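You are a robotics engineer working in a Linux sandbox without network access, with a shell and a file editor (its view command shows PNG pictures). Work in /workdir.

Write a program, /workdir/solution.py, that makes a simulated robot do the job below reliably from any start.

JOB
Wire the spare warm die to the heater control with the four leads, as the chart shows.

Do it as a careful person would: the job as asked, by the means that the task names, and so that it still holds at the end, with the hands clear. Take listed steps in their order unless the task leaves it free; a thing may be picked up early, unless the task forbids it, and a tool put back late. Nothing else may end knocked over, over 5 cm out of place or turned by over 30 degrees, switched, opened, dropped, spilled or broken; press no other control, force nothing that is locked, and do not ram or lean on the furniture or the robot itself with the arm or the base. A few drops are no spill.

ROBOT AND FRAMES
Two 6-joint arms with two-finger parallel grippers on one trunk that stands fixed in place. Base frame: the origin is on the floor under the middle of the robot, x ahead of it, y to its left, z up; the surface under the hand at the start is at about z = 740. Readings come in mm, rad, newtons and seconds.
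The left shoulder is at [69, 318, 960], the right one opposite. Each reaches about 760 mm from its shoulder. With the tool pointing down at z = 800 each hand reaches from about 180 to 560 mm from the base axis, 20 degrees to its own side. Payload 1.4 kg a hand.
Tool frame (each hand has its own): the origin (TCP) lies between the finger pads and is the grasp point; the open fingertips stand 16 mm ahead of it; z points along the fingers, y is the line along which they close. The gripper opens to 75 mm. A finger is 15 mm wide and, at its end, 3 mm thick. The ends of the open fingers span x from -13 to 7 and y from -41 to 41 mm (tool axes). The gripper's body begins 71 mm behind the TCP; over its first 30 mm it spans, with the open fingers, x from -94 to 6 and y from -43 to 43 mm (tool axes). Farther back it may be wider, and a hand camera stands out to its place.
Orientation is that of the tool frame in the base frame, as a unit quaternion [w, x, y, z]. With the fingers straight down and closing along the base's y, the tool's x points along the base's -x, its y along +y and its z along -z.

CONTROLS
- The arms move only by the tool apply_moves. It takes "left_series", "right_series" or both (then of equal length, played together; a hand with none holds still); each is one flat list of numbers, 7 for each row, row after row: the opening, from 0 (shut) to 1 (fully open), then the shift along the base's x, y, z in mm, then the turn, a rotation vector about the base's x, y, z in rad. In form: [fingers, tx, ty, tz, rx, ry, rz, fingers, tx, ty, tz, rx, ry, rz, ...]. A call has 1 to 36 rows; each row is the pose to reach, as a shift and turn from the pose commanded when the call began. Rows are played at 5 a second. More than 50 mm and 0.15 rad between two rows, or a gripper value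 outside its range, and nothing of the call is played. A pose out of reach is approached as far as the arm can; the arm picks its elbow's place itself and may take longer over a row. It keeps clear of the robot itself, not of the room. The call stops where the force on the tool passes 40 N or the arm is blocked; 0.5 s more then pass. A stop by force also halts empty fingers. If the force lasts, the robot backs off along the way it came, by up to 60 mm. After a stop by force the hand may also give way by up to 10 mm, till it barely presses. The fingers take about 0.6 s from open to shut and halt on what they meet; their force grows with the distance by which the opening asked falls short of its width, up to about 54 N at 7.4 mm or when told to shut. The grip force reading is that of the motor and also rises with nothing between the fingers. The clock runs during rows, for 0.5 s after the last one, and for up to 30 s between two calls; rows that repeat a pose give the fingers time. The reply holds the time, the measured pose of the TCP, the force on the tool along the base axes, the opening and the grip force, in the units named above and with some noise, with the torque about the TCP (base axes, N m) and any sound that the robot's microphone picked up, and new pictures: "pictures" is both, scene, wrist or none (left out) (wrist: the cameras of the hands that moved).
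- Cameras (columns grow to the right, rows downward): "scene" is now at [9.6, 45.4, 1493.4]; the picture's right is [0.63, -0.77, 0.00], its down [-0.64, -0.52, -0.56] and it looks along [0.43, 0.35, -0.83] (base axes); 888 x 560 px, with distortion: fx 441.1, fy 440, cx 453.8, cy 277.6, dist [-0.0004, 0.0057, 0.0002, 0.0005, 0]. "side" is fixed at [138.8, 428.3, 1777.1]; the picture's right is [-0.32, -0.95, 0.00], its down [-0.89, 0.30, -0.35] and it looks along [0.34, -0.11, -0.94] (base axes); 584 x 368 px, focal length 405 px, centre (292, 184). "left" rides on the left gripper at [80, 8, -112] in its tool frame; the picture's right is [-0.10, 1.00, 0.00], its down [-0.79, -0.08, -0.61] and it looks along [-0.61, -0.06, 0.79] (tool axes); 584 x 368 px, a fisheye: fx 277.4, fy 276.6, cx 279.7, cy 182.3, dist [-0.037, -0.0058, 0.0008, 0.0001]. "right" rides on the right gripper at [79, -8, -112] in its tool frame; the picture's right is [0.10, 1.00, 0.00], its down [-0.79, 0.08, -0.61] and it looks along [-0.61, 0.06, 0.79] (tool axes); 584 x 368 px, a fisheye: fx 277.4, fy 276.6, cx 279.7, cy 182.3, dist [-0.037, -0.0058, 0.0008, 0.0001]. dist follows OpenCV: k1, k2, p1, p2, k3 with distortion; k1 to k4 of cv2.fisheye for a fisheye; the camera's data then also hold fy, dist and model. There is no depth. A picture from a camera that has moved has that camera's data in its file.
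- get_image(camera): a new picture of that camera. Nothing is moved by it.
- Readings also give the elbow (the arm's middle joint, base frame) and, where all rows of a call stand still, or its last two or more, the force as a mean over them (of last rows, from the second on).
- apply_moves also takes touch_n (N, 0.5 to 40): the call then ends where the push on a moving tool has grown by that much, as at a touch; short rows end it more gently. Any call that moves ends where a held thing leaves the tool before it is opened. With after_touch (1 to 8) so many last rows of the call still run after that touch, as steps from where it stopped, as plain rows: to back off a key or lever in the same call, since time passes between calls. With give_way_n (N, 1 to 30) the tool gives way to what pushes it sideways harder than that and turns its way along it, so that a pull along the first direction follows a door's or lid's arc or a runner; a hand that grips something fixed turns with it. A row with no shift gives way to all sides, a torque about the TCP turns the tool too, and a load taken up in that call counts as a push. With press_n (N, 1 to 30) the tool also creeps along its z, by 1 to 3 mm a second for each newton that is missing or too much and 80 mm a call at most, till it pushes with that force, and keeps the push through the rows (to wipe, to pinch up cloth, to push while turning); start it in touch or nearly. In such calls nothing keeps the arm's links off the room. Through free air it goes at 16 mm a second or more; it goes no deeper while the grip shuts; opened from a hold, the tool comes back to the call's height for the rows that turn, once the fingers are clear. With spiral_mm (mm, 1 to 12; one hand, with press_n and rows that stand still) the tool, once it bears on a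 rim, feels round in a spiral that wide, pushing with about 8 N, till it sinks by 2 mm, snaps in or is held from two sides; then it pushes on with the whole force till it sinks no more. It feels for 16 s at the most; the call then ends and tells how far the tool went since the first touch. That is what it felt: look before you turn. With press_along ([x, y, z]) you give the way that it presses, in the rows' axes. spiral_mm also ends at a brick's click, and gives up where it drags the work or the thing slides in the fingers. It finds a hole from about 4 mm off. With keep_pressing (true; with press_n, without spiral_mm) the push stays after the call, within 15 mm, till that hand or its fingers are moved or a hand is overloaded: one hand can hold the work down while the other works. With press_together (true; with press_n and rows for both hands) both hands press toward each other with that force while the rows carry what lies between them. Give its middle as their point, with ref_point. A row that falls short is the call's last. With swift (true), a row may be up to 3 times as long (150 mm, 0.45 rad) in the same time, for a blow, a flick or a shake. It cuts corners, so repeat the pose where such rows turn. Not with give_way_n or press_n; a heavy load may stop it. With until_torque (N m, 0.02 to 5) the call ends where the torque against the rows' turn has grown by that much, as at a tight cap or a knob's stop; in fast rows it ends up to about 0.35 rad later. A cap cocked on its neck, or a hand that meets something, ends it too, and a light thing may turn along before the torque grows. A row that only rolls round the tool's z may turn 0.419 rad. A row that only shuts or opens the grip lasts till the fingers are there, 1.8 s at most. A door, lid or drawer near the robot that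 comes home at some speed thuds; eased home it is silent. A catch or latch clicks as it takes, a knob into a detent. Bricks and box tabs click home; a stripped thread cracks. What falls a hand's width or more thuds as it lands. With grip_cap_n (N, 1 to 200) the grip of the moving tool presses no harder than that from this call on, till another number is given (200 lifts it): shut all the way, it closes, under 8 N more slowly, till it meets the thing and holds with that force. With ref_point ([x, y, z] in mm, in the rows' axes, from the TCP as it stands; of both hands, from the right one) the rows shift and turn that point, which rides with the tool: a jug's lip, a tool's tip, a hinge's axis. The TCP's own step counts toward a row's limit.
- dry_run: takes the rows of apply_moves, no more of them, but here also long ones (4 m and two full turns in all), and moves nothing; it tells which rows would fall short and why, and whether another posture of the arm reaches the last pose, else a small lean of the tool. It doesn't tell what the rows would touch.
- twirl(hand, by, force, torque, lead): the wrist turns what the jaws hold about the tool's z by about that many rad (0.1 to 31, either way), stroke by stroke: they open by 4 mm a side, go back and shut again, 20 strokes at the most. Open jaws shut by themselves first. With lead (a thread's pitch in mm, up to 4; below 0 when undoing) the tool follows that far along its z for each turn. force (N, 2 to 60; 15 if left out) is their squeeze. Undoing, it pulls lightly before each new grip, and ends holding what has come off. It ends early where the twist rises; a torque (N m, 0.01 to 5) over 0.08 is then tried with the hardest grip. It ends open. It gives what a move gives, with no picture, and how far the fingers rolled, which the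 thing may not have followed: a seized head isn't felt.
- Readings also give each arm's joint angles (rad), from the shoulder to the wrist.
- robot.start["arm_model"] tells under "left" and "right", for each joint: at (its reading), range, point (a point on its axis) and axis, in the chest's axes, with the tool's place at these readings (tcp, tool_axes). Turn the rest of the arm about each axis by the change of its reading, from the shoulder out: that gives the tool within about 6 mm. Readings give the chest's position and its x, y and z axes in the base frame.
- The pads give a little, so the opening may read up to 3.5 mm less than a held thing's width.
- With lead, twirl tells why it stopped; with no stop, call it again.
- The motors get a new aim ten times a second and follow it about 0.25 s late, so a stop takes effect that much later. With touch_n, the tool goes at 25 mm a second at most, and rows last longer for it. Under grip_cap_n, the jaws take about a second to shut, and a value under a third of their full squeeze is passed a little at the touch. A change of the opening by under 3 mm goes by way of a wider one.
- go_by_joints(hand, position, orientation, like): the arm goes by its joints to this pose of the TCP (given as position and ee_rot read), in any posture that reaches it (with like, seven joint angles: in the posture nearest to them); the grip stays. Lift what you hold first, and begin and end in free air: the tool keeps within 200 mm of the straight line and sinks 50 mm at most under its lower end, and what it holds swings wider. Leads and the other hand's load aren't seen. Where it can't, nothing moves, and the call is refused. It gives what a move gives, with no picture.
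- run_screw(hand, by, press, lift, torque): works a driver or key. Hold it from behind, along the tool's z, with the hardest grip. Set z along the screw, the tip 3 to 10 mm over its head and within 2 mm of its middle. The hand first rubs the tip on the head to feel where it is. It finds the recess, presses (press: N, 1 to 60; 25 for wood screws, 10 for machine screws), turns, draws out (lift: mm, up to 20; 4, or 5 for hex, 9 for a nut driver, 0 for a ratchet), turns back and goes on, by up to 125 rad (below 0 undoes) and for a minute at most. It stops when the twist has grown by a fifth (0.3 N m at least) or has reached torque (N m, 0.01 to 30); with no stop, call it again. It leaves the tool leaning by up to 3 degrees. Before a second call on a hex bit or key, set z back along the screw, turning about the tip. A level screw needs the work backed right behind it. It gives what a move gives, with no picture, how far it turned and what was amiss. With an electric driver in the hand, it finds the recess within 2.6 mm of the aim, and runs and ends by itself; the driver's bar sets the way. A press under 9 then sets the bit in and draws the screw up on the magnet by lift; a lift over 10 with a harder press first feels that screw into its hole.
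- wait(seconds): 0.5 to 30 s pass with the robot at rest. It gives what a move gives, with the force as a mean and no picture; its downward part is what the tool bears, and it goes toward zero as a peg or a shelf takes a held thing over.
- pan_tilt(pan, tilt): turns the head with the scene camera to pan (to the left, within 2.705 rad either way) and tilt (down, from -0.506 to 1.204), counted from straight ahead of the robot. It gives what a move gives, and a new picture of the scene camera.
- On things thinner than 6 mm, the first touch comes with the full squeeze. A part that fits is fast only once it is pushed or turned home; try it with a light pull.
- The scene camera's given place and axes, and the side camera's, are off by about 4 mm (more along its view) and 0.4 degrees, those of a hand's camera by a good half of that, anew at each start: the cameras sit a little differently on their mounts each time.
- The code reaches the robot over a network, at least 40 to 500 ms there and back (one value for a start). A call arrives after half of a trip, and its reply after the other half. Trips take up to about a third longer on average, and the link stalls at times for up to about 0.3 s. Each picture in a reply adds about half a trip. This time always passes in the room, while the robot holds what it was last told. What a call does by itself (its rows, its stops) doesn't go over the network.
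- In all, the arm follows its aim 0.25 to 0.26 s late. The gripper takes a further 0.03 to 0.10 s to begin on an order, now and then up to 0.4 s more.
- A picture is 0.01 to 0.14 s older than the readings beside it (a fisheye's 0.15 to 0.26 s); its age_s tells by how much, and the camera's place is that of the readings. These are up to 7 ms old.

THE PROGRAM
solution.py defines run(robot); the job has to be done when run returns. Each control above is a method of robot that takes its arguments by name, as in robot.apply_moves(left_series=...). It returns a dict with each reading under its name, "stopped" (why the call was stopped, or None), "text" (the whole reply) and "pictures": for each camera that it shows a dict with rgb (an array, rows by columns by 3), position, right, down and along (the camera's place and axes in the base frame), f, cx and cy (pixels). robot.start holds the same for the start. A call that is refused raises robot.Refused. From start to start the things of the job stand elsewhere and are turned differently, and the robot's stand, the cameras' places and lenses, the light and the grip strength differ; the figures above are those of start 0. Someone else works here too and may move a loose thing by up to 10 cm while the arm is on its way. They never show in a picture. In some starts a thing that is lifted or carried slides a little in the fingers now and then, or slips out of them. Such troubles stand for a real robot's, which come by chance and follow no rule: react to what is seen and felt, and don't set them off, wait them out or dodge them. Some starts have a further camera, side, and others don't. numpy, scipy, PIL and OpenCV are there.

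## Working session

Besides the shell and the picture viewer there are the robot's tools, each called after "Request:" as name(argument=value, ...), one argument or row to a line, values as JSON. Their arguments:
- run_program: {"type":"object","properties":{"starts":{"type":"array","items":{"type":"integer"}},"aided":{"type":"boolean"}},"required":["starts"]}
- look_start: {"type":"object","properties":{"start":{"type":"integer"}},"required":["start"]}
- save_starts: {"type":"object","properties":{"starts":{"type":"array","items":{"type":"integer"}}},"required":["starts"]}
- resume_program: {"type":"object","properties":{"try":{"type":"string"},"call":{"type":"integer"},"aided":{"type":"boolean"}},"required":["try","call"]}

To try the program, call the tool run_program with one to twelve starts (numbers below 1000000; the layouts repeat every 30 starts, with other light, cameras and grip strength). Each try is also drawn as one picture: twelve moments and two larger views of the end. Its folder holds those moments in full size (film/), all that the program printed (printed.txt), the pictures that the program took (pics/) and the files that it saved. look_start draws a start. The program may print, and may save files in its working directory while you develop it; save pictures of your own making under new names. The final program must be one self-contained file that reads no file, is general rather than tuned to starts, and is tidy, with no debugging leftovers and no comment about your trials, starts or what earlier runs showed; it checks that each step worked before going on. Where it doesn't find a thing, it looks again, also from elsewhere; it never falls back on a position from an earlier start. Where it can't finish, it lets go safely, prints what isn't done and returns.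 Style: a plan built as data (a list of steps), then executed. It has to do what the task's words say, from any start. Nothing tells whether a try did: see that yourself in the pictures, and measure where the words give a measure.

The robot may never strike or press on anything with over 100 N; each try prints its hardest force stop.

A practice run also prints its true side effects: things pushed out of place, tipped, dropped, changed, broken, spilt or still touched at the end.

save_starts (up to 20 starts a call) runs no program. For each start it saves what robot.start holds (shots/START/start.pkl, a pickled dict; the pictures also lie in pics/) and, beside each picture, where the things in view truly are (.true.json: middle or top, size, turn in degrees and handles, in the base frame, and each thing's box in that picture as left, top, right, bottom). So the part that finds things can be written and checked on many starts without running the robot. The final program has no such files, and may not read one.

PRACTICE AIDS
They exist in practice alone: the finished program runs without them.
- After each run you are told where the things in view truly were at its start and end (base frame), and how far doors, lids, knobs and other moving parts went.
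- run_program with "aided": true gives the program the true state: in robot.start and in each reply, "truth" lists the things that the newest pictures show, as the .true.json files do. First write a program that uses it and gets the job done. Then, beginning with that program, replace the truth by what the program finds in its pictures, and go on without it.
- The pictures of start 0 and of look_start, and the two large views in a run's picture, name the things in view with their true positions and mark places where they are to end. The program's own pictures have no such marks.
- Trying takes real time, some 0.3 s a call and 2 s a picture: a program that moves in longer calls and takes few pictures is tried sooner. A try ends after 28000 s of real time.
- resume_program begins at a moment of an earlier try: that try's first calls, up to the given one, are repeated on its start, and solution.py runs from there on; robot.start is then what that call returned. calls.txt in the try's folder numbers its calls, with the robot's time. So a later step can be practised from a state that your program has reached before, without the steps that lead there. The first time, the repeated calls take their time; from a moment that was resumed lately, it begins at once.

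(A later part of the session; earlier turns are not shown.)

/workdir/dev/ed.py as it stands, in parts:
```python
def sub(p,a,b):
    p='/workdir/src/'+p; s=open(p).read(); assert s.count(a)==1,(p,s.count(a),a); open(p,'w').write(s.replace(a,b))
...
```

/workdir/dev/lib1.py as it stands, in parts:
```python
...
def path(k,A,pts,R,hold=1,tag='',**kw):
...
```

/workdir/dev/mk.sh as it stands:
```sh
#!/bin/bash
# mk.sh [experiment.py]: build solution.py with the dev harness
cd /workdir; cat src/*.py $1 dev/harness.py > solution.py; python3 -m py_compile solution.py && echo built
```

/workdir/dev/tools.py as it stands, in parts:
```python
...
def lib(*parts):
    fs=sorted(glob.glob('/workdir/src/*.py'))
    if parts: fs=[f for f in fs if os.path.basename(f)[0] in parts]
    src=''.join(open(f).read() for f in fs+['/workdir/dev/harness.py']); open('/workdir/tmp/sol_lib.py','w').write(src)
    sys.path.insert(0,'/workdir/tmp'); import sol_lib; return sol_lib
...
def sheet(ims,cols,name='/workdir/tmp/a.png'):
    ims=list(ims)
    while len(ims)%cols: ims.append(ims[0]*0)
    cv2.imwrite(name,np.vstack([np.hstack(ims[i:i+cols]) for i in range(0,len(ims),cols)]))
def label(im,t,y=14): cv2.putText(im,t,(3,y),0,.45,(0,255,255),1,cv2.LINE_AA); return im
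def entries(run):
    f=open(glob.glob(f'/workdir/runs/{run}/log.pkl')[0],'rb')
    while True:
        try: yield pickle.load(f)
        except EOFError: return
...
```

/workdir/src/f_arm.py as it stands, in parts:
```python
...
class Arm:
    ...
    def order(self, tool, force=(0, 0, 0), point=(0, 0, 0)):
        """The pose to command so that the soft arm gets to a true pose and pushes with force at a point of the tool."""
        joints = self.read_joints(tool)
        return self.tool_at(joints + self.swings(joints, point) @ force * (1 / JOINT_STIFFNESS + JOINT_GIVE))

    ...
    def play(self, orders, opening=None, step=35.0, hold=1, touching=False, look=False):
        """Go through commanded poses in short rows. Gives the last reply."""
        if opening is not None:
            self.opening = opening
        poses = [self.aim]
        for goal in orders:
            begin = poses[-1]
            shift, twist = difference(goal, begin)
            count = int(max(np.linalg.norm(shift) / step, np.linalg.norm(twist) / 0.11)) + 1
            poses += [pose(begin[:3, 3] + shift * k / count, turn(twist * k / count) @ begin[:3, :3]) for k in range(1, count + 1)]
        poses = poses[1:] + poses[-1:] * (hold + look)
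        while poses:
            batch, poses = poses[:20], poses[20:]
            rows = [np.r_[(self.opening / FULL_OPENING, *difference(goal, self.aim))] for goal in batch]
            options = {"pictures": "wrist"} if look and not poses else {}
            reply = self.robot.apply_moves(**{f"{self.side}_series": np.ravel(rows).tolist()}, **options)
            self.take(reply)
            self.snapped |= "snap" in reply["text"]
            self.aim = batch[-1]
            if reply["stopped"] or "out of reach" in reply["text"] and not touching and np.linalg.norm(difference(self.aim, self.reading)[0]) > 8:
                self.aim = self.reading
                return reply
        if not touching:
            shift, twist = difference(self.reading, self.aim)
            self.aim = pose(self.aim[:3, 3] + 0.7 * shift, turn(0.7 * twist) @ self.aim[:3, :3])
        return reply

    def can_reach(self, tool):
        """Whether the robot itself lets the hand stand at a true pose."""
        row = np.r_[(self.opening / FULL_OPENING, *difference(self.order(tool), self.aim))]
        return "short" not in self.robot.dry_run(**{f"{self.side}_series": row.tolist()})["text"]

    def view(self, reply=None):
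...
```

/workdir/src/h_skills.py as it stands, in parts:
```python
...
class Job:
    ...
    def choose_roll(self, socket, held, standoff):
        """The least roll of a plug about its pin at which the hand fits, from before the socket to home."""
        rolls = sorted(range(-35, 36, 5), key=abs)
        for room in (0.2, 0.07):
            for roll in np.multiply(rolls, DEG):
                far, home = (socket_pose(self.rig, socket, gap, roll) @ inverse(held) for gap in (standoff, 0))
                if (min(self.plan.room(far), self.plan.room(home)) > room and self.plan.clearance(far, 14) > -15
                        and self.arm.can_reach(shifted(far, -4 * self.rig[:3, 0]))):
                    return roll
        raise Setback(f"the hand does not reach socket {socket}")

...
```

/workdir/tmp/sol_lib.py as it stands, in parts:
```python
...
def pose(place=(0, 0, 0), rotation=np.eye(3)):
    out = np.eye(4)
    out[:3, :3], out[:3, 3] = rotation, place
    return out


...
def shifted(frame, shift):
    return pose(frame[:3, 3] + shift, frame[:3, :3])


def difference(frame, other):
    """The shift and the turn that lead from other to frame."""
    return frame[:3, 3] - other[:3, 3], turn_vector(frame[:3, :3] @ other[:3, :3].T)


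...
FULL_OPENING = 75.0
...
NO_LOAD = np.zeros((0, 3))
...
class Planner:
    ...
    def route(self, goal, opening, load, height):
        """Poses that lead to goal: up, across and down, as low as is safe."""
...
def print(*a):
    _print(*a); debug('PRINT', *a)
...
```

```bash
cd /workdir; cat > tmp/q2.py <<'E'
import sys; sys.path.insert(0,'dev')
from tools import *
k=0
for n,tag,d in entries('017_start13'):
    if tag=='dry_run' and 60<n<70:
        print(n,np.round(d[0]['left_series'],2),d[1]['text'][:420]); k+=1
        if k>12: break
E
python3 tmp/q2.py; grep -E "held|refit|gap|snap|stopped" runs/017_start13/debug.txt | grep -v "gap T1\|gap H1\|gap C" | cut -c1-120| sed -n 12,50p
```

```text
69 [   0.2   486.24 -450.42 -220.41    0.46   -0.36   -1.75] left hand would fall short: row 1 (row 1: the arm would meet the robot's body; short by 475.0 mm and 1.257 rad; another posture of the arm reaches the last pose)
69 [   0.2   486.37 -449.44 -220.74    0.39   -0.43   -1.73] left hand would fall short: row 1 (row 1: the arm would meet the robot's body; short by 472.0 mm and 1.222 rad; another posture of the arm reaches the last pose)
69 [   0.2   486.12 -451.39 -220.17    0.52   -0.28   -1.77] left hand would fall short: row 1 (row 1: the arm would meet the robot's body; short by 479.0 mm and 1.274 rad; another posture of the arm reaches the last pose)
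69 [   0.2   486.5  -448.47 -221.16    0.33   -0.51   -1.7 ] left hand would fall short: row 1 (row 1: the arm would meet the robot's body; short by 468.0 mm and 1.204 rad; another posture of the arm reaches the last pose)
69 [   0.2   486.01 -452.37 -220.01    0.58   -0.2    -1.79] left hand would fall short: row 1 (row 1: the arm would meet the robot's body; short by 483.0 mm and 1.309 rad; another posture of the arm reaches the last pose)
69 [   0.2   486.63 -447.51 -221.67    0.27   -0.58   -1.67] left hand would fall short: row 1 (row 1: the arm would meet the robot's body; short by 465.0 mm and 1.187 rad; another posture of the arm reaches the last pose)
69 [   0.2   485.91 -453.34 -219.94    0.64   -0.13   -1.81] left hand would fall short: row 1 (row 1: the arm would meet the robot's body; short by 486.0 mm and 1.326 rad; another posture of the arm reaches the last pose)
69 [   0.2   486.77 -446.57 -222.27    0.2    -0.65   -1.64] left hand would fall short: row 1 (row 1: the arm would meet the robot's body; short by 463.0 mm and 1.169 rad; another posture of the arm reaches the last pose)
69 [   0.2   485.82 -454.29 -219.94    0.71   -0.05   -1.82] left hand would fall short: row 1 (row 1: the arm would meet the robot's body; short by 490.0 mm and 1.361 rad; another posture of the arm reaches the last pose)
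69 [   0.2   486.89 -445.65 -222.97    0.14   -0.72   -1.61] left hand would fall short: row 1 (row 1: the arm would meet the robot's body; short by 459.0 mm and 1.169 rad; another posture of the arm reaches the last pose)
69 [   0.2   485.74 -455.23 -220.02    0.77    0.03   -1.83] left hand would fall short: row 1 (row 1: the arm would meet the robot's body; short by 495.0 mm and 1.396 rad; another posture of the arm reaches the last pose)
69 [   0.2   487.02 -444.76 -223.76    0.07   -0.79   -1.57] left hand would fall short: row 1 (row 1: the arm would meet the robot's body; short by 456.0 mm and 1.152 rad; another posture of the arm reaches the last pose)
69 [   0.2   485.68 -456.15 -220.17    0.83    0.11   -1.84] left hand would fall short: row 1 (row 1: the arm would meet the robot's body; short by 499.0 mm and 1.431 rad; another posture of the arm reaches the last pose)
[163]    .. heard: snap
[177]      held [-0.2 -0.1 -0.6] 0.86 roll 0
[179]      refit [ 2.2  0.3 -1.1] [-0.1 -1.9 -0.8] 1.0 1.3
[193]    !! stopped stopped in row 5 (left hand): the arm was blocked; the commanded pose is now the measured one
[194]    .. heard: snap
[202] gap T2 1.0 -0.0 1.24
[216] gap T2 1.0 -0.0 1.23
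[223]      held [-1.   0.3 -0.5] 0.9 roll -10
[224]      refit [ 1.  -0.1 -0.3] [ 0.2 -0.7 -0.5] 1.0 0.5
[237]    !! stopped stopped in row 5 (left hand): the arm was blocked; the commanded pose is now the measured one
[238]    .. heard: snap
[247] gap B 1.5 -1.5 1.12
[247] gap T2 1.0 -0.0 1.22
[252]      held [-0.1 -0.1 -0.6] 0.86 roll 0
[254]      refit [ 0.6 -0.  -0.6] [ 1.  -1.6 -0.2] 0.95 1.5
[265]    .. heard: snap
[273] gap H2 1.0 -0.0 1.19
[273] gap B 1.5 -1.5 1.12
[273] gap T2 1.0 -0.0 1.22
[280]      held [-0.8  0.  -0.6] 0.78 roll 0
[282]      refit [ 3.5  0.1 -1.5] [ 1.  -1.5 -0.9] 0.75 1.4
[292]    !! stopped stopped in row 5 (left hand): the arm was blocked; the commanded pose is now the measured one
[292]    .. heard: snap
[300] gap H2 1.0 -0.0 1.23
[300] gap A 1.0 -1.0 1.21
[300] gap B 1.5 -1.5 1.13
[300] gap T2 1.0 -0.0 1.23
[301] gap H2 1.0 -0.0 1.2
[301] gap A 1.0 -1.0 1.22
[301] gap B 1.5 -1.5 1.12
[301] gap T2 1.0 -0.0 1.23
[302] gap H2 1.0 -0.0 1.2
[302] gap A 1.0 -1.0 1.22
[302] gap B 1.5 -1.5 1.12
[302] gap T2 1.0 -0.0 1.22
[317] gap H2 1.0 -0.0 1.21
[317] gap A 1.0 -1.0 1.19
[317] gap B 1.5 -1.5 1.13
[317] gap T2 1.0 -0.0 1.23
```

```bash
cd /workdir; cat src/d_survey.py src/c_plugs.py
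```

```text
# ---------------------------------------------------------------- the view from above

def bench_map(view, image, height, centre, half_size, scale, yaw=0.0):
    """image straightened onto a level plane, up being along yaw; and the place of each pixel."""
    right, up = grid(*half_size, scale)
    points = carry(flat_pose(*centre[:2], BENCH + height, yaw), np.stack([up, -right, 0 * up], axis=-1))
    return sample(image, view.project(points)), points


def top_looks(scale):
    """The looks of the two box tops: each with its middle in the rig's frame."""
    right, up = grid(BOX_SIZE[1] / 2 - 3, BOX_SIZE[0] / 2 - 3, scale)
    depth = up + BOX_SIZE[0] / 2
    for side, height in BOX_HEIGHTS.items():
        middle = side * BOX_MIDDLE
        look = sum(ink(name, right - middle + y, depth - 16) for name, y in SOCKETS.items() if side * y > 0)
        if side > 0:
            look = -look - (0.5 + 0.5 * np.cos(right * 2 * np.pi / 10.05)) * (np.abs(right) < 73) * (np.abs(depth - 61) < 22)
        else:
            look = look + 0.25 * (np.abs(right) < 60) * (depth > 32)
        yield np.array([BOX_SIZE[0] / 2, middle, height]), blur(look.astype(np.float32), 1.2 * scale)


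def find_rig(view, near):
    """The rig's frame from the looks of the box tops, and how well they match."""
    scale, half = 0.5, np.array([350.0, 350.0])
    looks = list(top_looks(scale))

    def search(centre, half, yaws):
        best = 0.0, pose(centre)
        for yaw in yaws:
            total = 0
            for (middle, look), weight in zip(looks, (0.6, 0.4)):
                margin = np.array(look.shape[::-1]) // 2 / scale
                image, _ = bench_map(view, view.grey, middle[2], centre + turn(Z * yaw) @ middle, half + margin, scale, yaw)
                total = total + weight * likeness(image, look, 8)
            value, offset = peak(total)
            if value > best[0] and offset is not None:
                best = value, flat_pose(*(centre + turn(Z * yaw) @ (X * offset[1] - Y * offset[0]) / scale)[:2], BENCH, yaw)
        return best

    value, rig = search(near, half, np.angle(spot(near)) + np.arange(-81, 82, 3) * DEG)
    value, rig = search(rig[:3, 3], half / 25, yaw_of(rig) + np.arange(-3, 3.1, 0.5) * DEG)
    return rig, value


def box_distance(points, boxes):
    """The distance of each point from the nearest of some boxes (low corner, high corner); negative inside."""
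    boxes = np.asarray(boxes, float)
    beyond = np.maximum(boxes[:, 0] - points[..., None, :], points[..., None, :] - boxes[:, 1])
    return (np.linalg.norm(np.maximum(beyond, 0), axis=-1) + np.minimum(beyond.max(axis=-1), 0)).min(axis=-1)


def hidden(view, rig, points):
    """Which points of the bench lie behind the boxes or the chart, as the camera sees it."""
    eye, points = carry(inverse(rig), view.pose[:3, 3]), carry(inverse(rig), points)
    covered = np.zeros(points.shape[:-1], bool)
    for box in np.array(RIG_BOXES[:3] + [CHART_BOX]):
        shares = (box[:, None, None] - eye) / (points - eye + 1e-9)
        covered |= shares.min(axis=0).max(axis=-1) < np.minimum(shares.max(axis=0).min(axis=-1), 1)
    return covered


def cable_points(paint, points, scale, spacing):
    """Places along the middle of the cable in a straightened map, and the cable's yaw at each."""
    smooth, radius = blur(paint, 1.5 * scale), round(9 * scale)
    free = np.pad(np.ones((len(paint) - 2 * radius, paint.shape[1] - 2 * radius), np.uint8), radius)
    rows, cols = np.nonzero(smooth > 0.3)
    disc = np.hypot(*grid(radius, radius, 1)) <= radius
    found = []
    for index in np.argsort(-smooth[rows, cols]):
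        row, col = rows[index], cols[index]
        if free[row, col]:
            cv2.circle(free, (int(col), int(row)), round(spacing * scale), 0, -1)
            window = np.s_[row - radius:row + radius + 1, col - radius:col + radius + 1]
            near, weights = points[window][disc][:, :2], paint[window][disc] ** 2 + 1e-6
            spreads, axes = np.linalg.eigh(np.cov(near.T, aweights=weights))
            if spreads[0] < 0.4 * spreads[1]:
                across = axes[:, 0] @ (np.average(near, axis=0, weights=weights) - points[row, col, :2])
                found.append((*(points[row, col, :2] + across * axes[:, 0]), np.arctan2(axes[1, 1], axes[0, 1])))
    return np.reshape(found, (-1, 3))


class Lead:
    """What a picture shows of a lead on the bench: its loose plugs, and (x, y, yaw) along its cable."""

    def __init__(self, view, colour, paint, points, scale, loose_ends):
        thick = blur(paint, 5 * scale)
        tops = np.argwhere((thick > 0.55) & (thick == cv2.dilate(thick, np.ones((round(30 * scale),) * 2))))
        found = [search_plug(view, colour, np.r_[points[row, col, :2], BENCH + BODY[2]], 7.5, np.arange(0, 360, 15) * DEG) for row, col in tops[:12]]
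        self.plugs = []
        for plug, score in sorted(found, key=lambda item: -item[1]):
            if score > 0.65 and len(self.plugs) < loose_ends and all(np.linalg.norm(plug[:2, 3] - other[:2, 3]) > 20 for other in self.plugs):
                self.plugs.append(plug)
        self.cable = cable_points(paint, points, scale, 9)
        for plug in self.plugs:
            self.cable = self.cable[np.linalg.norm(self.cable[:, :2] - plug[:2, 3], axis=1) > 24]
        self.spots = spot(self.cable)
        parts = [(self.spots, CABLE_RADIUS)]
        for plug in self.plugs:
            for first, last, radius in ((-BODY[0] - BOOT, -BODY[0], 4), (-8, 8, BODY[1]), (BODY[0], BODY[0] + PIN[colour] - 3, 3)):
                parts.append((spot(carry(plug, np.outer(np.linspace(first, last, 4), X))), radius))
        self.outline = np.concatenate([places for places, _ in parts])
        self.radii = np.concatenate([np.full(len(places), radius) for places, radius in parts])

    def trace(self, origin):
        """For each point of the cable, the places that lead from it to origin."""
        places = np.r_[self.spots, origin]
        hops = places[:, None] - places
        askew = np.abs(np.sin(np.angle(hops) - np.r_[self.cable[:, 2], 0]))
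        askew[:, -1] = 0
        _, before = dijkstra(np.abs(hops) * (1 + np.abs(hops) / 15 + askew + askew.T) + 1e-6, indices=len(places) - 1, return_predecessors=True)
        paths = []
        for index in range(len(self.spots)):
            path = [index]
            while before[path[-1]] >= 0:
                path.append(before[path[-1]])
            paths.append(places[path])
        return paths


def socket_pose(rig, socket, gap=0.0, roll=0.0):
    """The pose of a plug in line with a socket, its body this far from the front."""
    return rig @ pose((-gap - BODY[0], SOCKETS[socket], SOCKET_HEIGHT), turn(X * roll))


def find_gap(view, rig, socket, colour):
    """How far the body of a plug in this socket stands from the front; None if there is no such plug."""
    plug, score = search_plug(view, colour, socket_pose(rig, socket, 10)[:3, 3], 15, [yaw_of(rig)])
    ahead, aside, _ = carry(inverse(socket_pose(rig, socket)), plug[:3, 3])
    debug("gap", socket, round(-ahead, 1), round(aside, 1), round(score, 2))  #D
    return -ahead if score > 0.5 and abs(aside) < 7 and -ahead < PIN[colour] else None


def find_leads(view, rig, loose_ends):
    scale, leads = 0.5, {}
    area = carry(rig, (-40, 0, 0)), (585, 265), scale, yaw_of(rig)
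    _, points = bench_map(view, view.grey, 4, *area)
    seen = ~hidden(view, rig, points)
    for colour in PIN:
        leads[colour] = Lead(view, colour, bench_map(view, view.paint(colour), 4, *area)[0] * seen, points, scale, loose_ends[colour])
    return leads


# ---------------------------------------------------------------- plugs

CORNERS = np.array(list(itertools.product((-1, 1), repeat=3))) * (BODY - ROUNDING)


def outline_edges(view, tint, plug, reach):
    """Points round the plug's outline: place in the plug, outward normal, pixel of the colour's edge."""
    corners = view.project(carry(plug, CORNERS))
    scale = view.focal[0] / np.linalg.norm(plug[:3, 3] - view.pose[:3, 3])
    hull = cv2.convexHull(corners.astype(np.float32), returnPoints=False).ravel()
    boot = view.project(carry(plug, np.outer(-BODY[0] - np.linspace(0, BOOT + 12, 12), X)))
    steps = np.arange(-reach - 2.5, reach + 2.51, 0.5)
    found = []
    for a, b in zip(hull, np.roll(hull, -1)):
        side = corners[b] - corners[a]
        length = np.linalg.norm(side)
        normal = np.array([side[1], -side[0]]) / max(length, 1e-6)
        normal *= np.sign(normal @ (corners[a] - corners.mean(axis=0)))
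        count = int(length / 2)
        for share in (np.arange(count) + 0.5) / max(count, 1):
            rim = corners[a] + share * side + normal * ROUNDING * scale
            if np.linalg.norm(boot - rim, axis=1).min() < 4.2 * scale:
                continue
            line = sample(tint, (rim + steps[:, None] * normal)[None])[0]
            inside, outside = line[:-10], line[10:]
            fall = (line[3:-7] - line[7:-3]) * (outside < 0.5 * inside) * (inside > 8)
            best = np.argmax(fall * np.exp(-0.5 * (steps[5:-5] / reach) ** 2))
            if fall[best] > 3:
                slope = np.maximum(-np.diff(line[best + 1:best + 10]), 0) ** 2
                edge = slope @ (steps[best + 1:best + 9] + 0.25) / slope.sum()
                found.append((CORNERS[a] + share * (CORNERS[b] - CORNERS[a]), normal, rim + edge * normal))
            else:
                found.append(None)
    seen = [item for item in found if item]
    return [np.array(column) for column in zip(*seen)], len(found)


def fit_plug(view, colour, guess, spread, reaches=(5, 3, 2, 1.5)):
    """The plug's pose fitted to its outline, and the share of the outline that agrees.

    spread tells how far guess may be off: along and about the plug's own axes.
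    """
    tint, step, share = view.tint(colour), np.zeros(6), 0.0
    for reach in reaches:
        edges, total = outline_edges(view, tint, guess @ small_pose(step), reach)
        if not edges or len(edges[0]) < 6:
            return guess, 0.0
        places, normals, pixels = edges

        def misses(change):
            points = carry(guess @ small_pose(change), places)
            rounding = ROUNDING * view.focal[0] / np.linalg.norm(points - view.pose[:3, 3], axis=1)
            return ((pixels - view.project(points)) * normals).sum(axis=1) - rounding

        step = robust_fit(lambda change: misses(change) / (0.35 * reach), spread, step)
        share = (np.abs(misses(step)) < 1.0).sum() / total
    return guess @ small_pose(step), share


# Points round a plug, seen from above, with their outward normals.
RIM = np.array([(x, y * 7, 0, 0, y, 0) for x in (-10, -5, 0, 5, 10) for y in (-1, 1)]
               + [(x * 14, y, 0, x, 0, 0) for x in (-1, 1) for y in (-4.5, -3.5, 3.5, 4.5)], float)
STUBS = np.array([[(-26 - run * np.cos(bend), run * np.sin(bend), -1 - run / 8) for run in (5, 10, 15, 20)]
                  for bend in np.linspace(-0.6, 0.6, 7)])


def search_plug(view, colour, centre, reach, yaws):
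    """The best fitting pose of a level plug near centre, and its score (good from 0.7)."""
    paint = view.paint(colour)

    def best_of(centre, offsets, yaws):
        places = centre + np.array([(x, y, 0) for x in offsets for y in offsets])
        best = -np.inf, None
        for yaw in yaws:
            def painted(points):
                return sample(paint, view.project(places[:, None] + points.reshape(-1, 3) @ turn(Z * yaw).T))

            sight = turn(Z * -yaw) @ (centre - view.pose[:3, 3])
            upward = np.outer(np.sign(RIM[:, 3:] @ sight), Z)
            inside = painted(RIM[:, :3] - 2.5 * RIM[:, 3:] + 4.5 * upward)
            outside = painted(RIM[:, :3] + 2.5 * RIM[:, 3:] + 8.5 * upward)
            behind, ahead = (painted(STUBS * (way, 1, 1)).reshape(len(places), len(STUBS), -1).mean(axis=2).max(axis=1) for way in (1, -1))
            scores = (inside - outside).mean(axis=1) + 0.3 * (behind - ahead)
            if scores.max() > best[0]:
                best = scores.max(), flat_pose(*places[scores.argmax()], yaw)
        return best

    _, plug = best_of(centre, np.arange(-reach, reach + 1, 2.5), yaws)
    score, plug = best_of(plug[:3, 3], np.arange(-3, 3.1, 1), yaw_of(plug) + np.arange(-12, 13, 3) * DEG)
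    return plug, score
```

```bash
cd /workdir; PYTHONPATH=dev python3 - <<'E'
from ed import *
sub('src/f_arm.py','''    def can_reach(self, tool):
        """Whether the robot itself lets the hand stand at a true pose."""
        row = np.r_[(self.opening / FULL_OPENING, *difference(self.order(tool), self.aim))]
        return "short" not in self.robot.dry_run(**{f"{self.side}_series": row.tolist()})["text"]
''','''    def series(self, orders):
        """Commanded poses as the robot takes them."""
        rows = [np.r_[(self.opening / FULL_OPENING, *difference(goal, self.aim))] for goal in orders]
        return {f"{self.side}_series": np.ravel(rows).tolist()}

    def can_follow(self, route):
        """Whether the robot's own body lets the hand go through these true poses."""
        return "short" not in self.robot.dry_run(**self.series([self.order(tool) for tool in route[:-2:3] + route[-2:]]))["text"]
''')
sub('src/f_arm.py','''            rows = [np.r_[(self.opening / FULL_OPENING, *difference(goal, self.aim))] for goal in batch]
            options = {"pictures": "wrist"} if look and not poses else {}
            reply = self.robot.apply_moves(**{f"{self.side}_series": np.ravel(rows).tolist()}, **options)
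''','''            options = {"pictures": "wrist"} if look and not poses else {}
            reply = self.robot.apply_moves(**self.series(batch), **options)
''')
sub('src/h_skills.py','''                        and self.arm.can_reach(shifted(far, -4 * self.rig[:3, 0]))):''','''                        and self.arm.can_follow(self.plan.route(shifted(far, -4 * self.rig[:3, 0]), 14, NO_LOAD, 75))):''')
E
cat dev/ed.py; dev/mk.sh
```

```text
def sub(p,a,b):
    p='/workdir/src/'+p; s=open(p).read(); assert s.count(a)==1,(p,s.count(a),a); open(p,'w').write(s.replace(a,b))
def between(p,a,b,new):
    p='/workdir/src/'+p; s=open(p).read(); i=s.index(a); j=s.index(b,i); open(p,'w').write(s[:i]+new+s[j:])
builtTraceback (most recent call last):
  File "<stdin>", line 2, in <module>
  File "/workdir/dev/ed.py", line 2, in sub
    p='/workdir/src/'+p; s=open(p).read(); assert s.count(a)==1,(p,s.count(a),a); open(p,'w').write(s.replace(a,b))
                           ~~~~^^^
FileNotFoundError: [Errno 2] No such file or directory: '/workdir/src/src/f_arm.py'
```

Request:
run_program(
  starts=[13,2],
  aided=true,
)

```text
start 13: the program ran to its end; ended at 1086 s after 881 calls; force stops 0; side effects: none; picture: runs/018_start13/film.png
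truly, at the start (base frame, mm): red lead middle [437.0, 281.0, 743.0]; red plug middle [438.0, 521.0, 747.0], turned 128.0 degrees; red plug middle [438.0, 41.0, 747.0], turned -137.0 degrees; orange lead middle [314.0, 273.0, 743.0]; orange plug middle [338.0, 511.0, 747.0], turned 111.0 degrees; orange plug middle [291.0, 34.0, 747.0], turned -135.0 degrees; green lead middle [494.0, 444.0, 743.0]; green plug middle [472.0, 693.0, 747.0], turned 83.0 degrees; green plug middle [515.0, 195.0, 747.0], turned -80.0 degrees; blue lead middle [370.0, 368.0, 743.0]; blue plug middle [355.0, 618.0, 747.0], turned 71.0 degrees; blue plug middle [383.0, 119.0, 747.0], turned -68.0 degrees
truly, at the end (base frame, mm): red lead middle [434.0, 354.0, 759.0]; red plug middle [525.0, 520.0, 785.0], turned -116.0 degrees; red plug middle [525.0, 188.0, 785.0], turned 92.0 degrees; orange lead middle [406.0, 377.0, 763.0]; orange plug middle [525.0, 472.0, 785.0], turned 166.0 degrees; orange plug middle [524.0, 284.0, 785.0], turned 142.0 degrees; green lead middle [394.0, 269.0, 754.0]; green plug middle [535.0, 424.0, 785.0], turned 124.0 degrees; green plug middle [394.0, 32.0, 747.0], turned -38.0 degrees; blue lead middle [400.0, 312.0, 760.0]; blue plug middle [535.0, 376.0, 785.0], turned 128.0 degrees; blue plug middle [535.0, 236.0, 785.0], turned 90.0 degrees
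Setback: the hand does not reach socket D
Setback: the hand does not reach socket D
Setback: the hand does not reach socket D
Setback: the hand does not reach socket D
Setback: the hand does not reach socket D
Setback: the hand does not reach socket D
Could not plug in end 2 of the green lead: the green lead is not plugged in
Setback: the hand does not reach socket D
Setback: the hand does not reach socket D
Setback: the hand does not reach socket D
Setback: the hand does not reach socket D
Setback: the hand does not reach socket D
Setback: the hand does not reach socket D
Could not plug in end 2 of the green lead: the green lead is not plugged in
Setback: the hand does not reach socket D
Setback: the hand does not reach socket D
Could not plug in end 2 of the green lead: the green lead is not plugged in
Not done: green in D
calls 442 cpu 34

start 2: the program ran to its end; ended at 1298 s after 1171 calls; force stops 0; side effects: none; picture: runs/018_start2/film.png
truly, at the start (base frame, mm): red lead middle [454.0, 267.0, 743.0]; red plug middle [432.0, 506.0, 747.0], turned 134.0 degrees; red plug middle [479.0, 28.0, 747.0], turned -131.0 degrees; orange lead middle [319.0, 275.0, 743.0]; orange plug middle [318.0, 515.0, 747.0], turned 117.0 degrees; orange plug middle [322.0, 36.0, 747.0], turned -129.0 degrees; green lead middle [646.0, 237.0, 743.0]; green plug middle [603.0, -7.0, 747.0], turned 18.0 degrees; blue lead middle [376.0, 441.0, 743.0]; blue plug middle [368.0, 691.0, 747.0], turned 69.0 degrees; blue plug middle [383.0, 192.0, 747.0], turned -69.0 degrees
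truly, at the end (base frame, mm): red lead middle [434.0, 354.0, 757.0]; red plug middle [523.0, 520.0, 784.0], turned -152.0 degrees; red plug middle [525.0, 188.0, 784.0], turned 159.0 degrees; orange lead middle [413.0, 404.0, 760.0]; orange plug middle [524.0, 474.0, 785.0], turned -158.0 degrees; orange plug middle [524.0, 285.0, 784.0], turned 134.0 degrees; green lead middle [352.0, 284.0, 744.0]; green plug middle [410.0, 516.0, 747.0], turned 51.0 degrees; green plug middle [382.0, 37.0, 747.0], turned 36.0 degrees; blue lead middle [407.0, 277.0, 760.0]; blue plug middle [535.0, 376.0, 785.0], turned -102.0 degrees; blue plug middle [535.0, 236.0, 785.0], turned 99.0 degrees
: the arm did not get where it was sent
Setback: the arm did not get where it was sent
Setback: the arm did not get where it was sent
Setback: the arm did not get where it was sent
Setback: the arm did not get where it was sent
Setback: the arm did not get where it was sent
Setback: the arm did not get where it was sent
Setback: the arm did not get where it was sent
Setback: the arm did not get where it was sent
Could not plug in end 2 of the red lead: the red lead is not plugged in
Setback: the arm did not get where it was sent
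Setback: the arm did not get where it was sent
Setback: the arm did not get where it was sent
Setback: the arm did not get where it was sent
Setback: the arm did not get where it was sent
Setback: the arm did not get where it was sent
Setback: the arm did not get where it was sent
Setback: the arm did not get where it was sent
Setback: the arm did not get where it was sent
Setback: the arm did not get where it was sent
Could not plug in end 1 of the blue lead: the blue lead is not plugged in
Setback: the blue plug has slid in the fingers
Setback: the hand does not reach socket D
Setback: the hand does not reach socket D
Setback: the hand does not reach socket D
Setback: the hand does not reach socket D
Setback: the hand does not reach socket D
Setback: the hand does not reach socket D
Could not plug in end 1 of the green lead: the green lead is not plugged in
Setback: the hand does not reach socket D
Setback: the hand does not reach socket D
Setback: the hand does not reach socket D
Setback: the hand does not reach socket D
Setback: the hand does not reach socket D
Setback: the hand does not reach socket D
Could not plug in end 2 of the green lead: the green lead is not plugged in
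Setback: the hand does not reach socket D
Setback: the hand does not reach socket D
Setback: the hand does not reach socket D
Setback: the hand does not reach socket D
Setback: the arm did not get where it was sent
Setback: the arm did not get where it was sent
Could not plug in end 1 of the green lead: the green lead is not plugged in
Setback: the green plug has slid in the fingers
Setback: the hand does not reach socket D
Setback: the hand does not reach socket D
Setback: the hand does not reach socket D
Setback: the hand does not reach socket D
Setback: the hand does not reach socket D
Setback: the hand does not reach socket D
Could not plug in end 2 of the green lead: the green lead is not plugged in
Not done: green in T1, green in D
calls 503 cpu 50
```

```bash
cd /workdir; PYTHONPATH=dev python3 - <<'E'
from ed import *
sub('f_arm.py','''    def can_reach(self, tool):
        """Whether the robot itself lets the hand stand at a true pose."""
        row = np.r_[(self.opening / FULL_OPENING, *difference(self.order(tool), self.aim))]
        return "short" not in self.robot.dry_run(**{f"{self.side}_series": row.tolist()})["text"]
''','''    def series(self, orders):
        """Commanded poses as the robot takes them."""
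        rows = [np.r_[(self.opening / FULL_OPENING, *difference(goal, self.aim))] for goal in orders]
        return {f"{self.side}_series": np.ravel(rows).tolist()}

    def can_follow(self, route):
        """Whether the robot's own body lets the hand go through these true poses."""
        return "short" not in self.robot.dry_run(**self.series([self.order(tool) for tool in route[:-2:3] + route[-2:]]))["text"]
''')
sub('f_arm.py','''            rows = [np.r_[(self.opening / FULL_OPENING, *difference(goal, self.aim))] for goal in batch]
            options = {"pictures": "wrist"} if look and not poses else {}
            reply = self.robot.apply_moves(**{f"{self.side}_series": np.ravel(rows).tolist()}, **options)
''','''            options = {"pictures": "wrist"} if look and not poses else {}
            reply = self.robot.apply_moves(**self.series(batch), **options)
''')
sub('h_skills.py','''                        and self.arm.can_reach(shifted(far, -4 * self.rig[:3, 0]))):''','''                        and self.arm.can_follow(self.plan.route(shifted(far, -4 * self.rig[:3, 0]), 14, NO_LOAD, 75))):''')
E
dev/mk.sh; grep -v "push\|^\[[0-9]*\] gap\|calib" runs/018_start2/debug.txt | cut -c1-200 | uniq -f1 | sed -n 6,75p
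```

```text
built
[19] errors [-0.2  0.  -0.1  0.2  0.6  3.7] [ 4.6 -2.4  4.5 -0.3 -1.5 -3.2] [-0.1  0.2  0.2]
[19] == find the leads
[22] survey {'red': (2, 44), 'orange': (2, 47), 'green': (1, 10), 'blue': (2, 44)}
[22] == plug in end 1 of the green lead
[22]   CABLE green [  74. -288. -109.] pitch/roll 0 23 -> [-150. -350. -109.] plug expected [-147. -391.  -80.] (1.52, 0.65, 42) plugs [array([  68., -329.,  -98.])]
[25]      cable seen [-2.1  0.7] -1
[26]      cable seen [ 0. -0.] -1
[28]      down [ 1.2 -0.8  1.1]
[29]      shut 2.9
[35]    .. left hand out of reach, approached as far as the arm can: row 12 (row 12: the arm would meet the robot's body; short by 10.0 mm and 0.052 rad)
[35] PRINT Setback: the arm did not get where it was sent
[36]    .. left hand out of reach, approached as far as the arm can: row 2 (row 2: the arm would meet the robot's body; short by 20.0 mm and 0.105 rad)
[36] PRINT Setback: the arm did not get where it was sent
[37]    .. left hand out of reach, approached as far as the arm can: row 2 (row 2: the arm would meet the robot's body; short by 19.0 mm and 0.105 rad)
[37] PRINT Setback: the arm did not get where it was sent
[38]    .. left hand out of reach, approached as far as the arm can: row 2 (row 2: the arm would meet the robot's body; short by 22.0 mm and 0.105 rad)
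[38] PRINT Setback: the arm did not get where it was sent
[39]    .. left hand out of reach, approached as far as the arm can: row 2 (row 2: the arm would meet the robot's body; short by 20.0 mm and 0.105 rad)
[39] PRINT Setback: the arm did not get where it was sent
[40]    .. left hand out of reach, approached as far as the arm can: row 2 (row 2: the arm would meet the robot's body; short by 20.0 mm and 0.087 rad)
[40] PRINT Setback: the arm did not get where it was sent
[41]    .. left hand out of reach, approached as far as the arm can: row 2 (row 2: the arm would meet the robot's body; short by 21.0 mm and 0.105 rad)
[41] PRINT Setback: the arm did not get where it was sent
[42]    .. left hand out of reach, approached as far as the arm can: row 2 (row 2: the arm would meet the robot's body; short by 19.0 mm and 0.087 rad)
[42] PRINT Setback: the arm did not get where it was sent
[43]    .. left hand out of reach, approached as far as the arm can: row 2 (row 2: the arm would meet the robot's body; short by 17.0 mm and 0.087 rad)
[43] PRINT Setback: the arm did not get where it was sent
[43] PRINT Could not plug in end 1 of the green lead: the green lead is not plugged in
[43] == plug in end 2 of the green lead
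[44]    .. left hand out of reach, approached as far as the arm can: row 2 (row 2: the arm would meet the robot's body; short by 20.0 mm and 0.105 rad)
[44] PRINT Setback: the arm did not get where it was sent
[45]    .. left hand out of reach, approached as far as the arm can: row 2 (row 2: the arm would meet the robot's body; short by 20.0 mm and 0.105 rad)
[45] PRINT Setback: the arm did not get where it was sent
[46]    .. left hand out of reach, approached as far as the arm can: row 2 (row 2: the arm would meet the robot's body; short by 20.0 mm and 0.087 rad)
[46] PRINT Setback: the arm did not get where it was sent
[47]    .. left hand out of reach, approached as far as the arm can: row 2 (row 2: the arm would meet the robot's body; short by 19.0 mm and 0.105 rad)
[47] PRINT Setback: the arm did not get where it was sent
[48]    .. left hand out of reach, approached as far as the arm can: row 2 (row 2: the arm would meet the robot's body; short by 21.0 mm and 0.105 rad)
[48] PRINT Setback: the arm did not get where it was sent
[49]    .. left hand out of reach, approached as far as the arm can: row 2 (row 2: the arm would meet the robot's body; short by 14.0 mm and 0.07 rad)
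[49] PRINT Setback: the arm did not get where it was sent
[50]    .. left hand out of reach, approached as far as the arm can: row 2 (row 2: the arm would meet the robot's body; short by 20.0 mm and 0.087 rad)
[50] PRINT Setback: the arm did not get where it was sent
[51]    .. left hand out of reach, approached as far as the arm can: row 2 (row 2: the arm would meet the robot's body; short by 20.0 mm and 0.087 rad)
[51] PRINT Setback: the arm did not get where it was sent
[52]    .. left hand out of reach, approached as far as the arm can: row 2 (row 2: the arm would meet the robot's body; short by 19.0 mm and 0.087 rad)
[52] PRINT Setback: the arm did not get where it was sent
[53]    .. left hand out of reach, approached as far as the arm can: row 2 (row 2: the arm would meet the robot's body; short by 18.0 mm and 0.087 rad)
[53] PRINT Setback: the arm did not get where it was sent
[53] PRINT Could not plug in end 2 of the green lead: the green lead is not plugged in
[53] == plug in end 1 of the red lead
[54]    .. left hand out of reach, approached as far as the arm can: row 2 (row 2: the arm would meet the robot's body; short by 21.0 mm and 0.087 rad)
[54] PRINT Setback: the arm did not get where it was sent
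[55]    .. left hand out of reach, approached as far as the arm can: row 2 (row 2: the arm would meet the robot's body; short by 20.0 mm and 0.087 rad)
[55] PRINT Setback: the arm did not get where it was sent
[56]    .. left hand out of reach, approached as far as the arm can: row 2 (row 2: the arm would meet the robot's body; short by 19.0 mm and 0.087 rad)
[56] PRINT Setback: the arm did not get where it was sent
[57]    .. left hand out of reach, approached as far as the arm can: row 2 (row 2: the arm would meet the robot's body; short by 19.0 mm and 0.087 rad)
[57] PRINT Setback: the arm did not get where it was sent
[58]    .. left hand out of reach, approached as far as the arm can: row 2 (row 2: the arm would meet the robot's body; short by 18.0 mm and 0.087 rad)
[58] PRINT Setback: the arm did not get where it was sent
[59]    .. left hand out of reach, approached as far as the arm can: row 2 (row 2: the arm would meet the robot's body; short by 20.0 mm and 0.087 rad)
[59] PRINT Setback: the arm did not get where it was sent
[60]    .. left hand out of reach, approached as far as the arm can: row 2 (row 2: the arm would meet the robot's body; short by 20.0 mm and 0.087 rad)
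[60] PRINT Setback: the arm did not get where it was sent
[61]    .. left hand out of reach, approached as far as the arm can: row 2 (row 2: the arm would meet the robot's body; short by 20.0 mm and 0.087 rad)
[61] PRINT Setback: the arm did not get where it was sent
[62]    .. left hand out of reach, approached as far as the arm can: row 2 (row 2: the arm would meet the robot's body; short by 20.0 mm and 0.087 rad)
[62] PRINT Setback: the arm did not get where it was sent
[63]    .. left hand out of reach, approached as far as the arm can: row 2 (row 2: the arm would meet the robot's body; short by 20.0 mm and 0.087 rad)
```

```bash
cd /workdir; cat > tmp/q2.py <<'E'
import sys; sys.path.insert(0,'dev')
from tools import *
for n,tag,d in entries('018_start2'):
    if tag=='apply_moves' and 32<n<38:
        r=d[1]; rows=np.reshape(d[0]['left_series'],(-1,7)); print(n,len(rows),r['left_position'],r['left_joint angles'],r['left_elbow']); 
        if n in(35,36): print(rows[:12].round(2))
E
python3 tmp/q2.py; grep -v "push\|^\[[0-9]*\] gap\|calib\|out of reach\|did not get" runs/018_start2/debug.txt | cut -c1-170 | uniq -f1 | sed -n 16,100p
```

```text
33 4 [385.0, -18.1, 786.8] [0.86, 0.967, 0.0, 1.18, 0.988, 1.585, -0.995] [215.1, 120.0, 1110.3]
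34 20 [256.5, 173.7, 911.2] [0.606, 0.019, 0.0, 2.077, 1.004, 1.597, -0.089] [80.9, 286.0, 1224.1]
35 20 [175.6, 306.7, 943.5] [-0.024, -0.517, 0.0, 2.34, 1.244, 1.613, 0.07] [-50.0, 296.8, 1190.1]
[[  0.2   -7.31  11.51   2.59  -0.    -0.     0.07]
 [  0.2  -14.61  23.05   5.19  -0.    -0.01   0.14]
 [  0.2  -21.91  34.59   7.79  -0.    -0.01   0.21]
 [  0.2  -29.22  46.17  10.41  -0.    -0.01   0.28]
 [  0.2  -36.52  57.75  13.03  -0.01  -0.01   0.34]
 [  0.2  -43.84  69.37  15.67  -0.01  -0.02   0.41]
 [  0.2  -51.16  80.99  18.3   -0.01  -0.02   0.48]
 [  0.2  -58.51  92.65  20.96  -0.01  -0.02   0.55]
 [  0.2  -65.86 104.31  23.61  -0.01  -0.03   0.62]
 [  0.2  -73.26 116.01  26.28  -0.01  -0.03   0.69]
 [  0.2  -80.65 127.7   28.95  -0.01  -0.03   0.76]
 [  0.2  -88.1  139.41  31.63  -0.01  -0.04   0.83]]
36 20 [175.6, 306.8, 943.6] [-0.023, -0.517, 0.0, 2.34, 1.244, 1.613, 0.068] [-50.0, 296.8, 1190.1]
[[   0.2    -0.02   -0.     -0.     -0.      0.      0.  ]
 [   0.2   -10.65   16.79    3.77   -0.     -0.      0.1 ]
 [   0.2   -21.34   33.57    7.56   -0.     -0.01    0.2 ]
 [   0.2   -32.07   50.32   11.37   -0.     -0.01    0.3 ]
 [   0.2   -42.83   67.02   15.18   -0.     -0.01    0.39]
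 [   0.2   -53.57   83.68   19.01   -0.     -0.02    0.49]
 [   0.2   -64.27  100.31   22.84   -0.     -0.02    0.59]
 [   0.2   -74.93  116.93   26.68    0.     -0.03    0.69]
 [   0.2   -85.56  133.56   30.53    0.     -0.03    0.79]
 [   0.2   -96.16  150.2    34.38    0.     -0.04    0.89]
 [   0.2  -106.73  166.86   38.23    0.01   -0.04    0.98]
 [   0.2  -117.3   183.55   42.1     0.01   -0.05    1.08]]
37 20 [175.5, 306.8, 943.6] [-0.023, -0.517, 0.0, 2.34, 1.244, 1.613, 0.068] [-50.0, 296.8, 1190.1]
[43] == plug in end 2 of the green lead
[53] PRINT Could not plug in end 2 of the green lead: the green lead is not plugged in
[53] == plug in end 1 of the red lead
[63] PRINT Could not plug in end 1 of the red lead: the red lead is not plugged in
[63] == plug in end 2 of the red lead
[73] PRINT Could not plug in end 2 of the red lead: the red lead is not plugged in
[73] == plug in end 1 of the blue lead
[83] PRINT Could not plug in end 1 of the blue lead: the blue lead is not plugged in
[83] == plug in end 2 of the blue lead
[85] survey {'red': (2, 44), 'orange': (2, 47), 'green': (1, 30), 'blue': (2, 43)}
[85]   PLUG blue [-157. -130.  -89.] -> B strain 0.00 leeway 47
[88]      plug seen [-1.5 -4.6 -0.3] 0 1.17 0.95
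[89]      plug seen [ 0.  -6.2 -1.6] 0 1.05 0.84
[91]      down [ 0.5 -0.   4.5]
[92]      shut 13.0
[92]      held [-3.1 -0.5  0.2] 0.69 roll 0
[94]      refit [-4.8 -0.5 -1.4] [ 1.3  7.4 -1.5] 0.82 8.1
[94] PRINT Setback: the blue plug has slid in the fingers
[101] survey {'red': (2, 45), 'orange': (2, 46), 'green': (1, 28), 'blue': (2, 44)}
[101]   PLUG blue [-177.  311.   85.] -> T2 strain 0.00 leeway 50
[103]      plug seen [-0.5  1.5  0.7] -4 1.24 1.0
[104]      plug seen [-1.9  0.1  1.1] 1 1.07 1.0
[106]      down [-0.9  1.1  1.8]
[107]      shut 13.2
[107]      held [ 1.2 -0.1  0.9] 0.84 roll 0
[109]      refit [ 2.4 -0.4 -1.2] [-0.5 -4.7  0.3] 0.71 2.7
[123]    !! stopped stopped in row 5 (left hand): the arm was blocked; the commanded pose is now the measured one
[124]    !! stopped stopped in row 15 (left hand): the arm was blocked; the commanded pose is now the measured one
[124]    .. heard: snap
[132] survey {'red': (2, 43), 'orange': (2, 46), 'green': (1, 29), 'blue': (1, 50)}
[132]   PLUG blue [-152. -240.  -50.] -> B strain 0.00 leeway 50
[135]      plug seen [ 0.6 -3.2 -0.2] -1 1.21 1.0
[136]      plug seen [-0.8  0.9  1.2] 0 1.03 0.9
[138]      down [-0.9  0.1  2.3]
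[139]      shut 13.2
[139]      held [-0.9 -0.7  1. ] 0.71 roll 0
[140]      refit [ 0.6 -0.2 -0.2] [ 0.4 -0.  -0.6] 0.55 0.6
[154]    !! stopped stopped in row 5 (left hand): the arm was blocked; the commanded pose is now the measured one
[155]    !! stopped stopped in row 13 (left hand): the arm was blocked; the commanded pose is now the measured one
[155]    .. heard: snap
[164] survey {'red': (2, 43), 'orange': (2, 47), 'green': (1, 30), 'blue': (0, 53)}
[164] == plug in end 1 of the orange lead
[164]   PLUG orange [-228.  174.   79.] -> H2 strain 0.00 leeway 50
[165]      plug seen [-0.1  1.5  0.9] -5 1.19 1.0
[166]      plug seen [ 0.   4.1 -1.2] 1 1.1 0.98
[168]      down [-1.   2.5  4.1]
[169]      shut 13.0
[169]      held [-0.8 -0.1  0.5] 0.8 roll 0
[171]      refit [ 1.3 -1.  -0.7] [-0.6 -1.8 -0. ] 0.6 2.0
[182]    .. heard: snap
[190] survey {'red': (2, 43), 'orange': (1, 50), 'green': (1, 31), 'blue': (0, 51)}
[190] == plug in end 2 of the orange lead
[190]   PLUG orange [-223. -238.  -98.] -> A strain 0.00 leeway 50
[193]      plug seen [-3.5 -7.7 -1.1] 4 1.23 0.95
[194]      plug seen [ 0.8 -0.9  0.7] 2 1.1 0.95
[196]      down [-0.7 -0.6  4.3]
[197]      shut 13.0
[197]      held [ 2.  -0.1 -0.8] 0.79 roll 0
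[199]      refit [-8.  -0.4  0.9] [1.4 0.7 0.4] 0.85 4.6
[207]    !! stopped stopped in row 2 (left hand): the arm was blocked; the commanded pose is now the measured one
[208]    .. heard: snap
[216] survey {'red': (2, 40), 'orange': (0, 57), 'green': (1, 31), 'blue': (0, 52)}
[216] == plug in end 1 of the green lead
[216]   CABLE green [  12. -304. -139.] pitch/roll 0 23 -> [-230. -385.  -39.] plug expected [-158. -152.   18.] (2.8, 1.15, 300) plugs [array([-170., -373., -137.])]
[219]      cable seen [-1.9  0.7] 1
[220]      cable seen [0.6 0.8] -1
[222]      down [1.6 2.2 1.9]
[223]      shut 3.1
[232] survey {'red': (2, 40), 'orange': (0, 57), 'green': (2, 42), 'blue': (0, 51)}
[232]   PLUG green [-209. -504.  -56.] -> D strain 0.00 leeway 50
[232] PRINT Setback: the hand does not reach socket D
[233] survey {'red': (2, 39), 'orange': (0, 60), 'green': (2, 45), 'blue': (0, 52)}
[233]   PLUG green [-209. -504.  -56.] -> D strain 0.00 leeway 50
[233] PRINT Setback: the hand does not reach socket D
[234] survey {'red': (2, 40), 'orange': (0, 61), 'green': (2, 42), 'blue': (0, 52)}
[234]   CABLE green [-231. -458.  -87.] pitch/roll 15 0 -> [-210. -385.  -87.] plug expected [-212. -435. -102.] (0.55, 0.31, 50) plugs [array([-210., -503.,  -56.]), arr
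[238]      cable seen [-2.5  0.8] -6
[239]      cable seen [-0.9  0.9] -3
[241]      down [0.5 0.9 4.8]
[242]      shut 2.7
[251] survey {'red': (2, 39), 'orange': (0, 60), 'green': (2, 44), 'blue': (0, 52)}
[251]   PLUG green [-200. -437.  -56.] -> D strain 0.00 leeway 50
[251] PRINT Setback: the hand does not reach socket D
[252] survey {'red': (2, 40), 'orange': (0, 61), 'green': (2, 44), 'blue': (0, 52)}
[252]   PLUG green [-200. -437.  -56.] -> D strain 0.00 leeway 50
```

```bash
cd /workdir; grep -n "PLUG red\|PLUG green.*T1" runs/018_start2/debug.txt | head; awk '/PLUG red.*H1/{f=1} f{print; n++} n>26{exit}' runs/018_start2/debug.txt | cut -c1-150; grep "gap H1" runs/018_start2/debug.txt | head -3;  grep -B3 -A1 "green plug has slid" runs/018_start2/debug.txt | cut -c1-150; awk '/PLUG green.*T1/{f=1} f{print; n++} n>12{exit}' runs/018_start2/debug.txt | cut -c1-190
```

```text
400:[322]   PLUG red [ -60. -305.  -77.] -> C strain 0.00 leeway 43
426:[350]   PLUG red [-99. 238.  79.] -> H1 strain 0.00 leeway 50
557:[453]   PLUG green [-138.  -94.   25.] -> T1 strain 0.00 leeway 1
[350]   PLUG red [-99. 238.  79.] -> H1 strain 0.00 leeway 50
[352]      plug seen [-1.3  0.6 -0.2] -4 1.24 1.0
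[353]      plug seen [-1.5  1.6  0.7] 1 1.14 1.0
[355]      down [-1.   1.9  1.9]
[356]      shut 13.2
[356]      held [ 1.5 -0.   0.8] 0.92 roll 0
[358]      refit [ 3.9 -0.8 -1.2] [-0.2 -2.4 -0.1] 0.98 1.3
[361]       push 0.0 [-11.6   1.8   0.6] ([514.0, 521.0, 786.0], 91)
[362]       push 0 [-11.7  -1.2  -3.5] ([514.0, 518.0, 782.0], 90)
[363]       push 3 [-8.1 -0.9 -0.7] ([517.0, 520.0, 785.0], 91)
[364]       push 3 [-7.6 -0.9 -1.1] ([518.0, 520.0, 785.0], 90)
[365]       push 6 [-6.9 -1.5 -0.6] ([518.0, 520.0, 785.0], 90)
[366]    !! stopped stopped in row 4 (left hand): the arm was blocked; the commanded pose is now the measured one
[366]       push 9 [-5.2 -0.1 -0.7] ([520.0, 520.0, 785.0], 90)
[367]    .. heard: snap
[367]       push 9 [-1.  -1.3 -0.6] ([523.0, 520.0, 785.0], 90)
[368]       push 0 [-1.6  0.3 -0.3] ([523.0, 520.0, 785.0], 91)
[369]       push -4 [-2.9  2.9 -0.2] ([523.0, 520.0, 785.0], 91)
[370]       push 0 [-2.   0.8 -0.5] ([523.0, 520.0, 785.0], 91)
[375] survey {'red': (0, 52), 'orange': (0, 58), 'green': (2, 45), 'blue': (0, 51)}
[375] gap H1 1.5 -0.9 1.27
[375] gap C -2.0 -0.8 1.19
[375] gap A -0.0 -0.9 1.21
[375] gap H2 0.0 0.1 1.23
[375] gap B -2.5 0.2 1.07
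[375] gap T2 -0.0 -0.9 1.26
[375] == plug in end 1 of the blue lead
[375] gap H1 1.5 -0.9 1.27
[390] gap H1 1.5 -0.9 1.26
[391] gap H1 1.5 -1.4 1.26
[459]      shut 13.2
[459]      held [ 1.6 -0.8  0.7] 0.58 roll 0
[460]      refit [ 1.  -0.4 -0.3] [ 0.5 -0.3  0.1] 0.45 0.8
[460] PRINT Setback: the green plug has slid in the fingers
[467] survey {'red': (0, 50), 'orange': (0, 54), 'green': (2, 44), 'blue': (0, 50)}
[453]   PLUG green [-138.  -94.   25.] -> T1 strain 0.00 leeway 1
[455]      plug seen [5.8 4.8 0. ] 2 1.28 0.92
[456]      plug seen [-4.1 -0.7  3.4] 1 1.1 0.83
[458]      down [-3.4  2.8 -0.2]
[459]      shut 13.2
[459]      held [ 1.6 -0.8  0.7] 0.58 roll 0
[460]      refit [ 1.  -0.4 -0.3] [ 0.5 -0.3  0.1] 0.45 0.8
[460] PRINT Setback: the green plug has slid in the fingers
[467] survey {'red': (0, 50), 'orange': (0, 54), 'green': (2, 44), 'blue': (0, 50)}
[467] gap H1 2.5 -1.4 1.26
[467] gap C -2.0 -0.8 1.19
[467] gap A 0.0 0.1 1.22
[467] gap H2 1.0 1.1 1.23
```

```bash
cd /workdir; cat > tmp/q3.py <<'E'
import sys; sys.path.insert(0,'dev')
from tools import *
S=lib()
run=sys.argv[1]; want=[int(a) for a in sys.argv[2:]]; ims=[]
for n,tag,d in entries(run):
    if tag in('apply_moves','get_image') and n in want and 'left' in d[1]['pictures']:
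        im=d[1]['pictures']['left']['rgb'][:,:,::-1]; ims.append(label(cv2.resize(im[110:290,170:390],None,fx=1.7,fy=1.7,interpolation=cv2.INTER_CUBIC),str(n)))
sheet(ims,4)
E
python3 tmp/q3.py 018_start2 92 94 139 140 197 199 459 460
```

```text
(no output)
```

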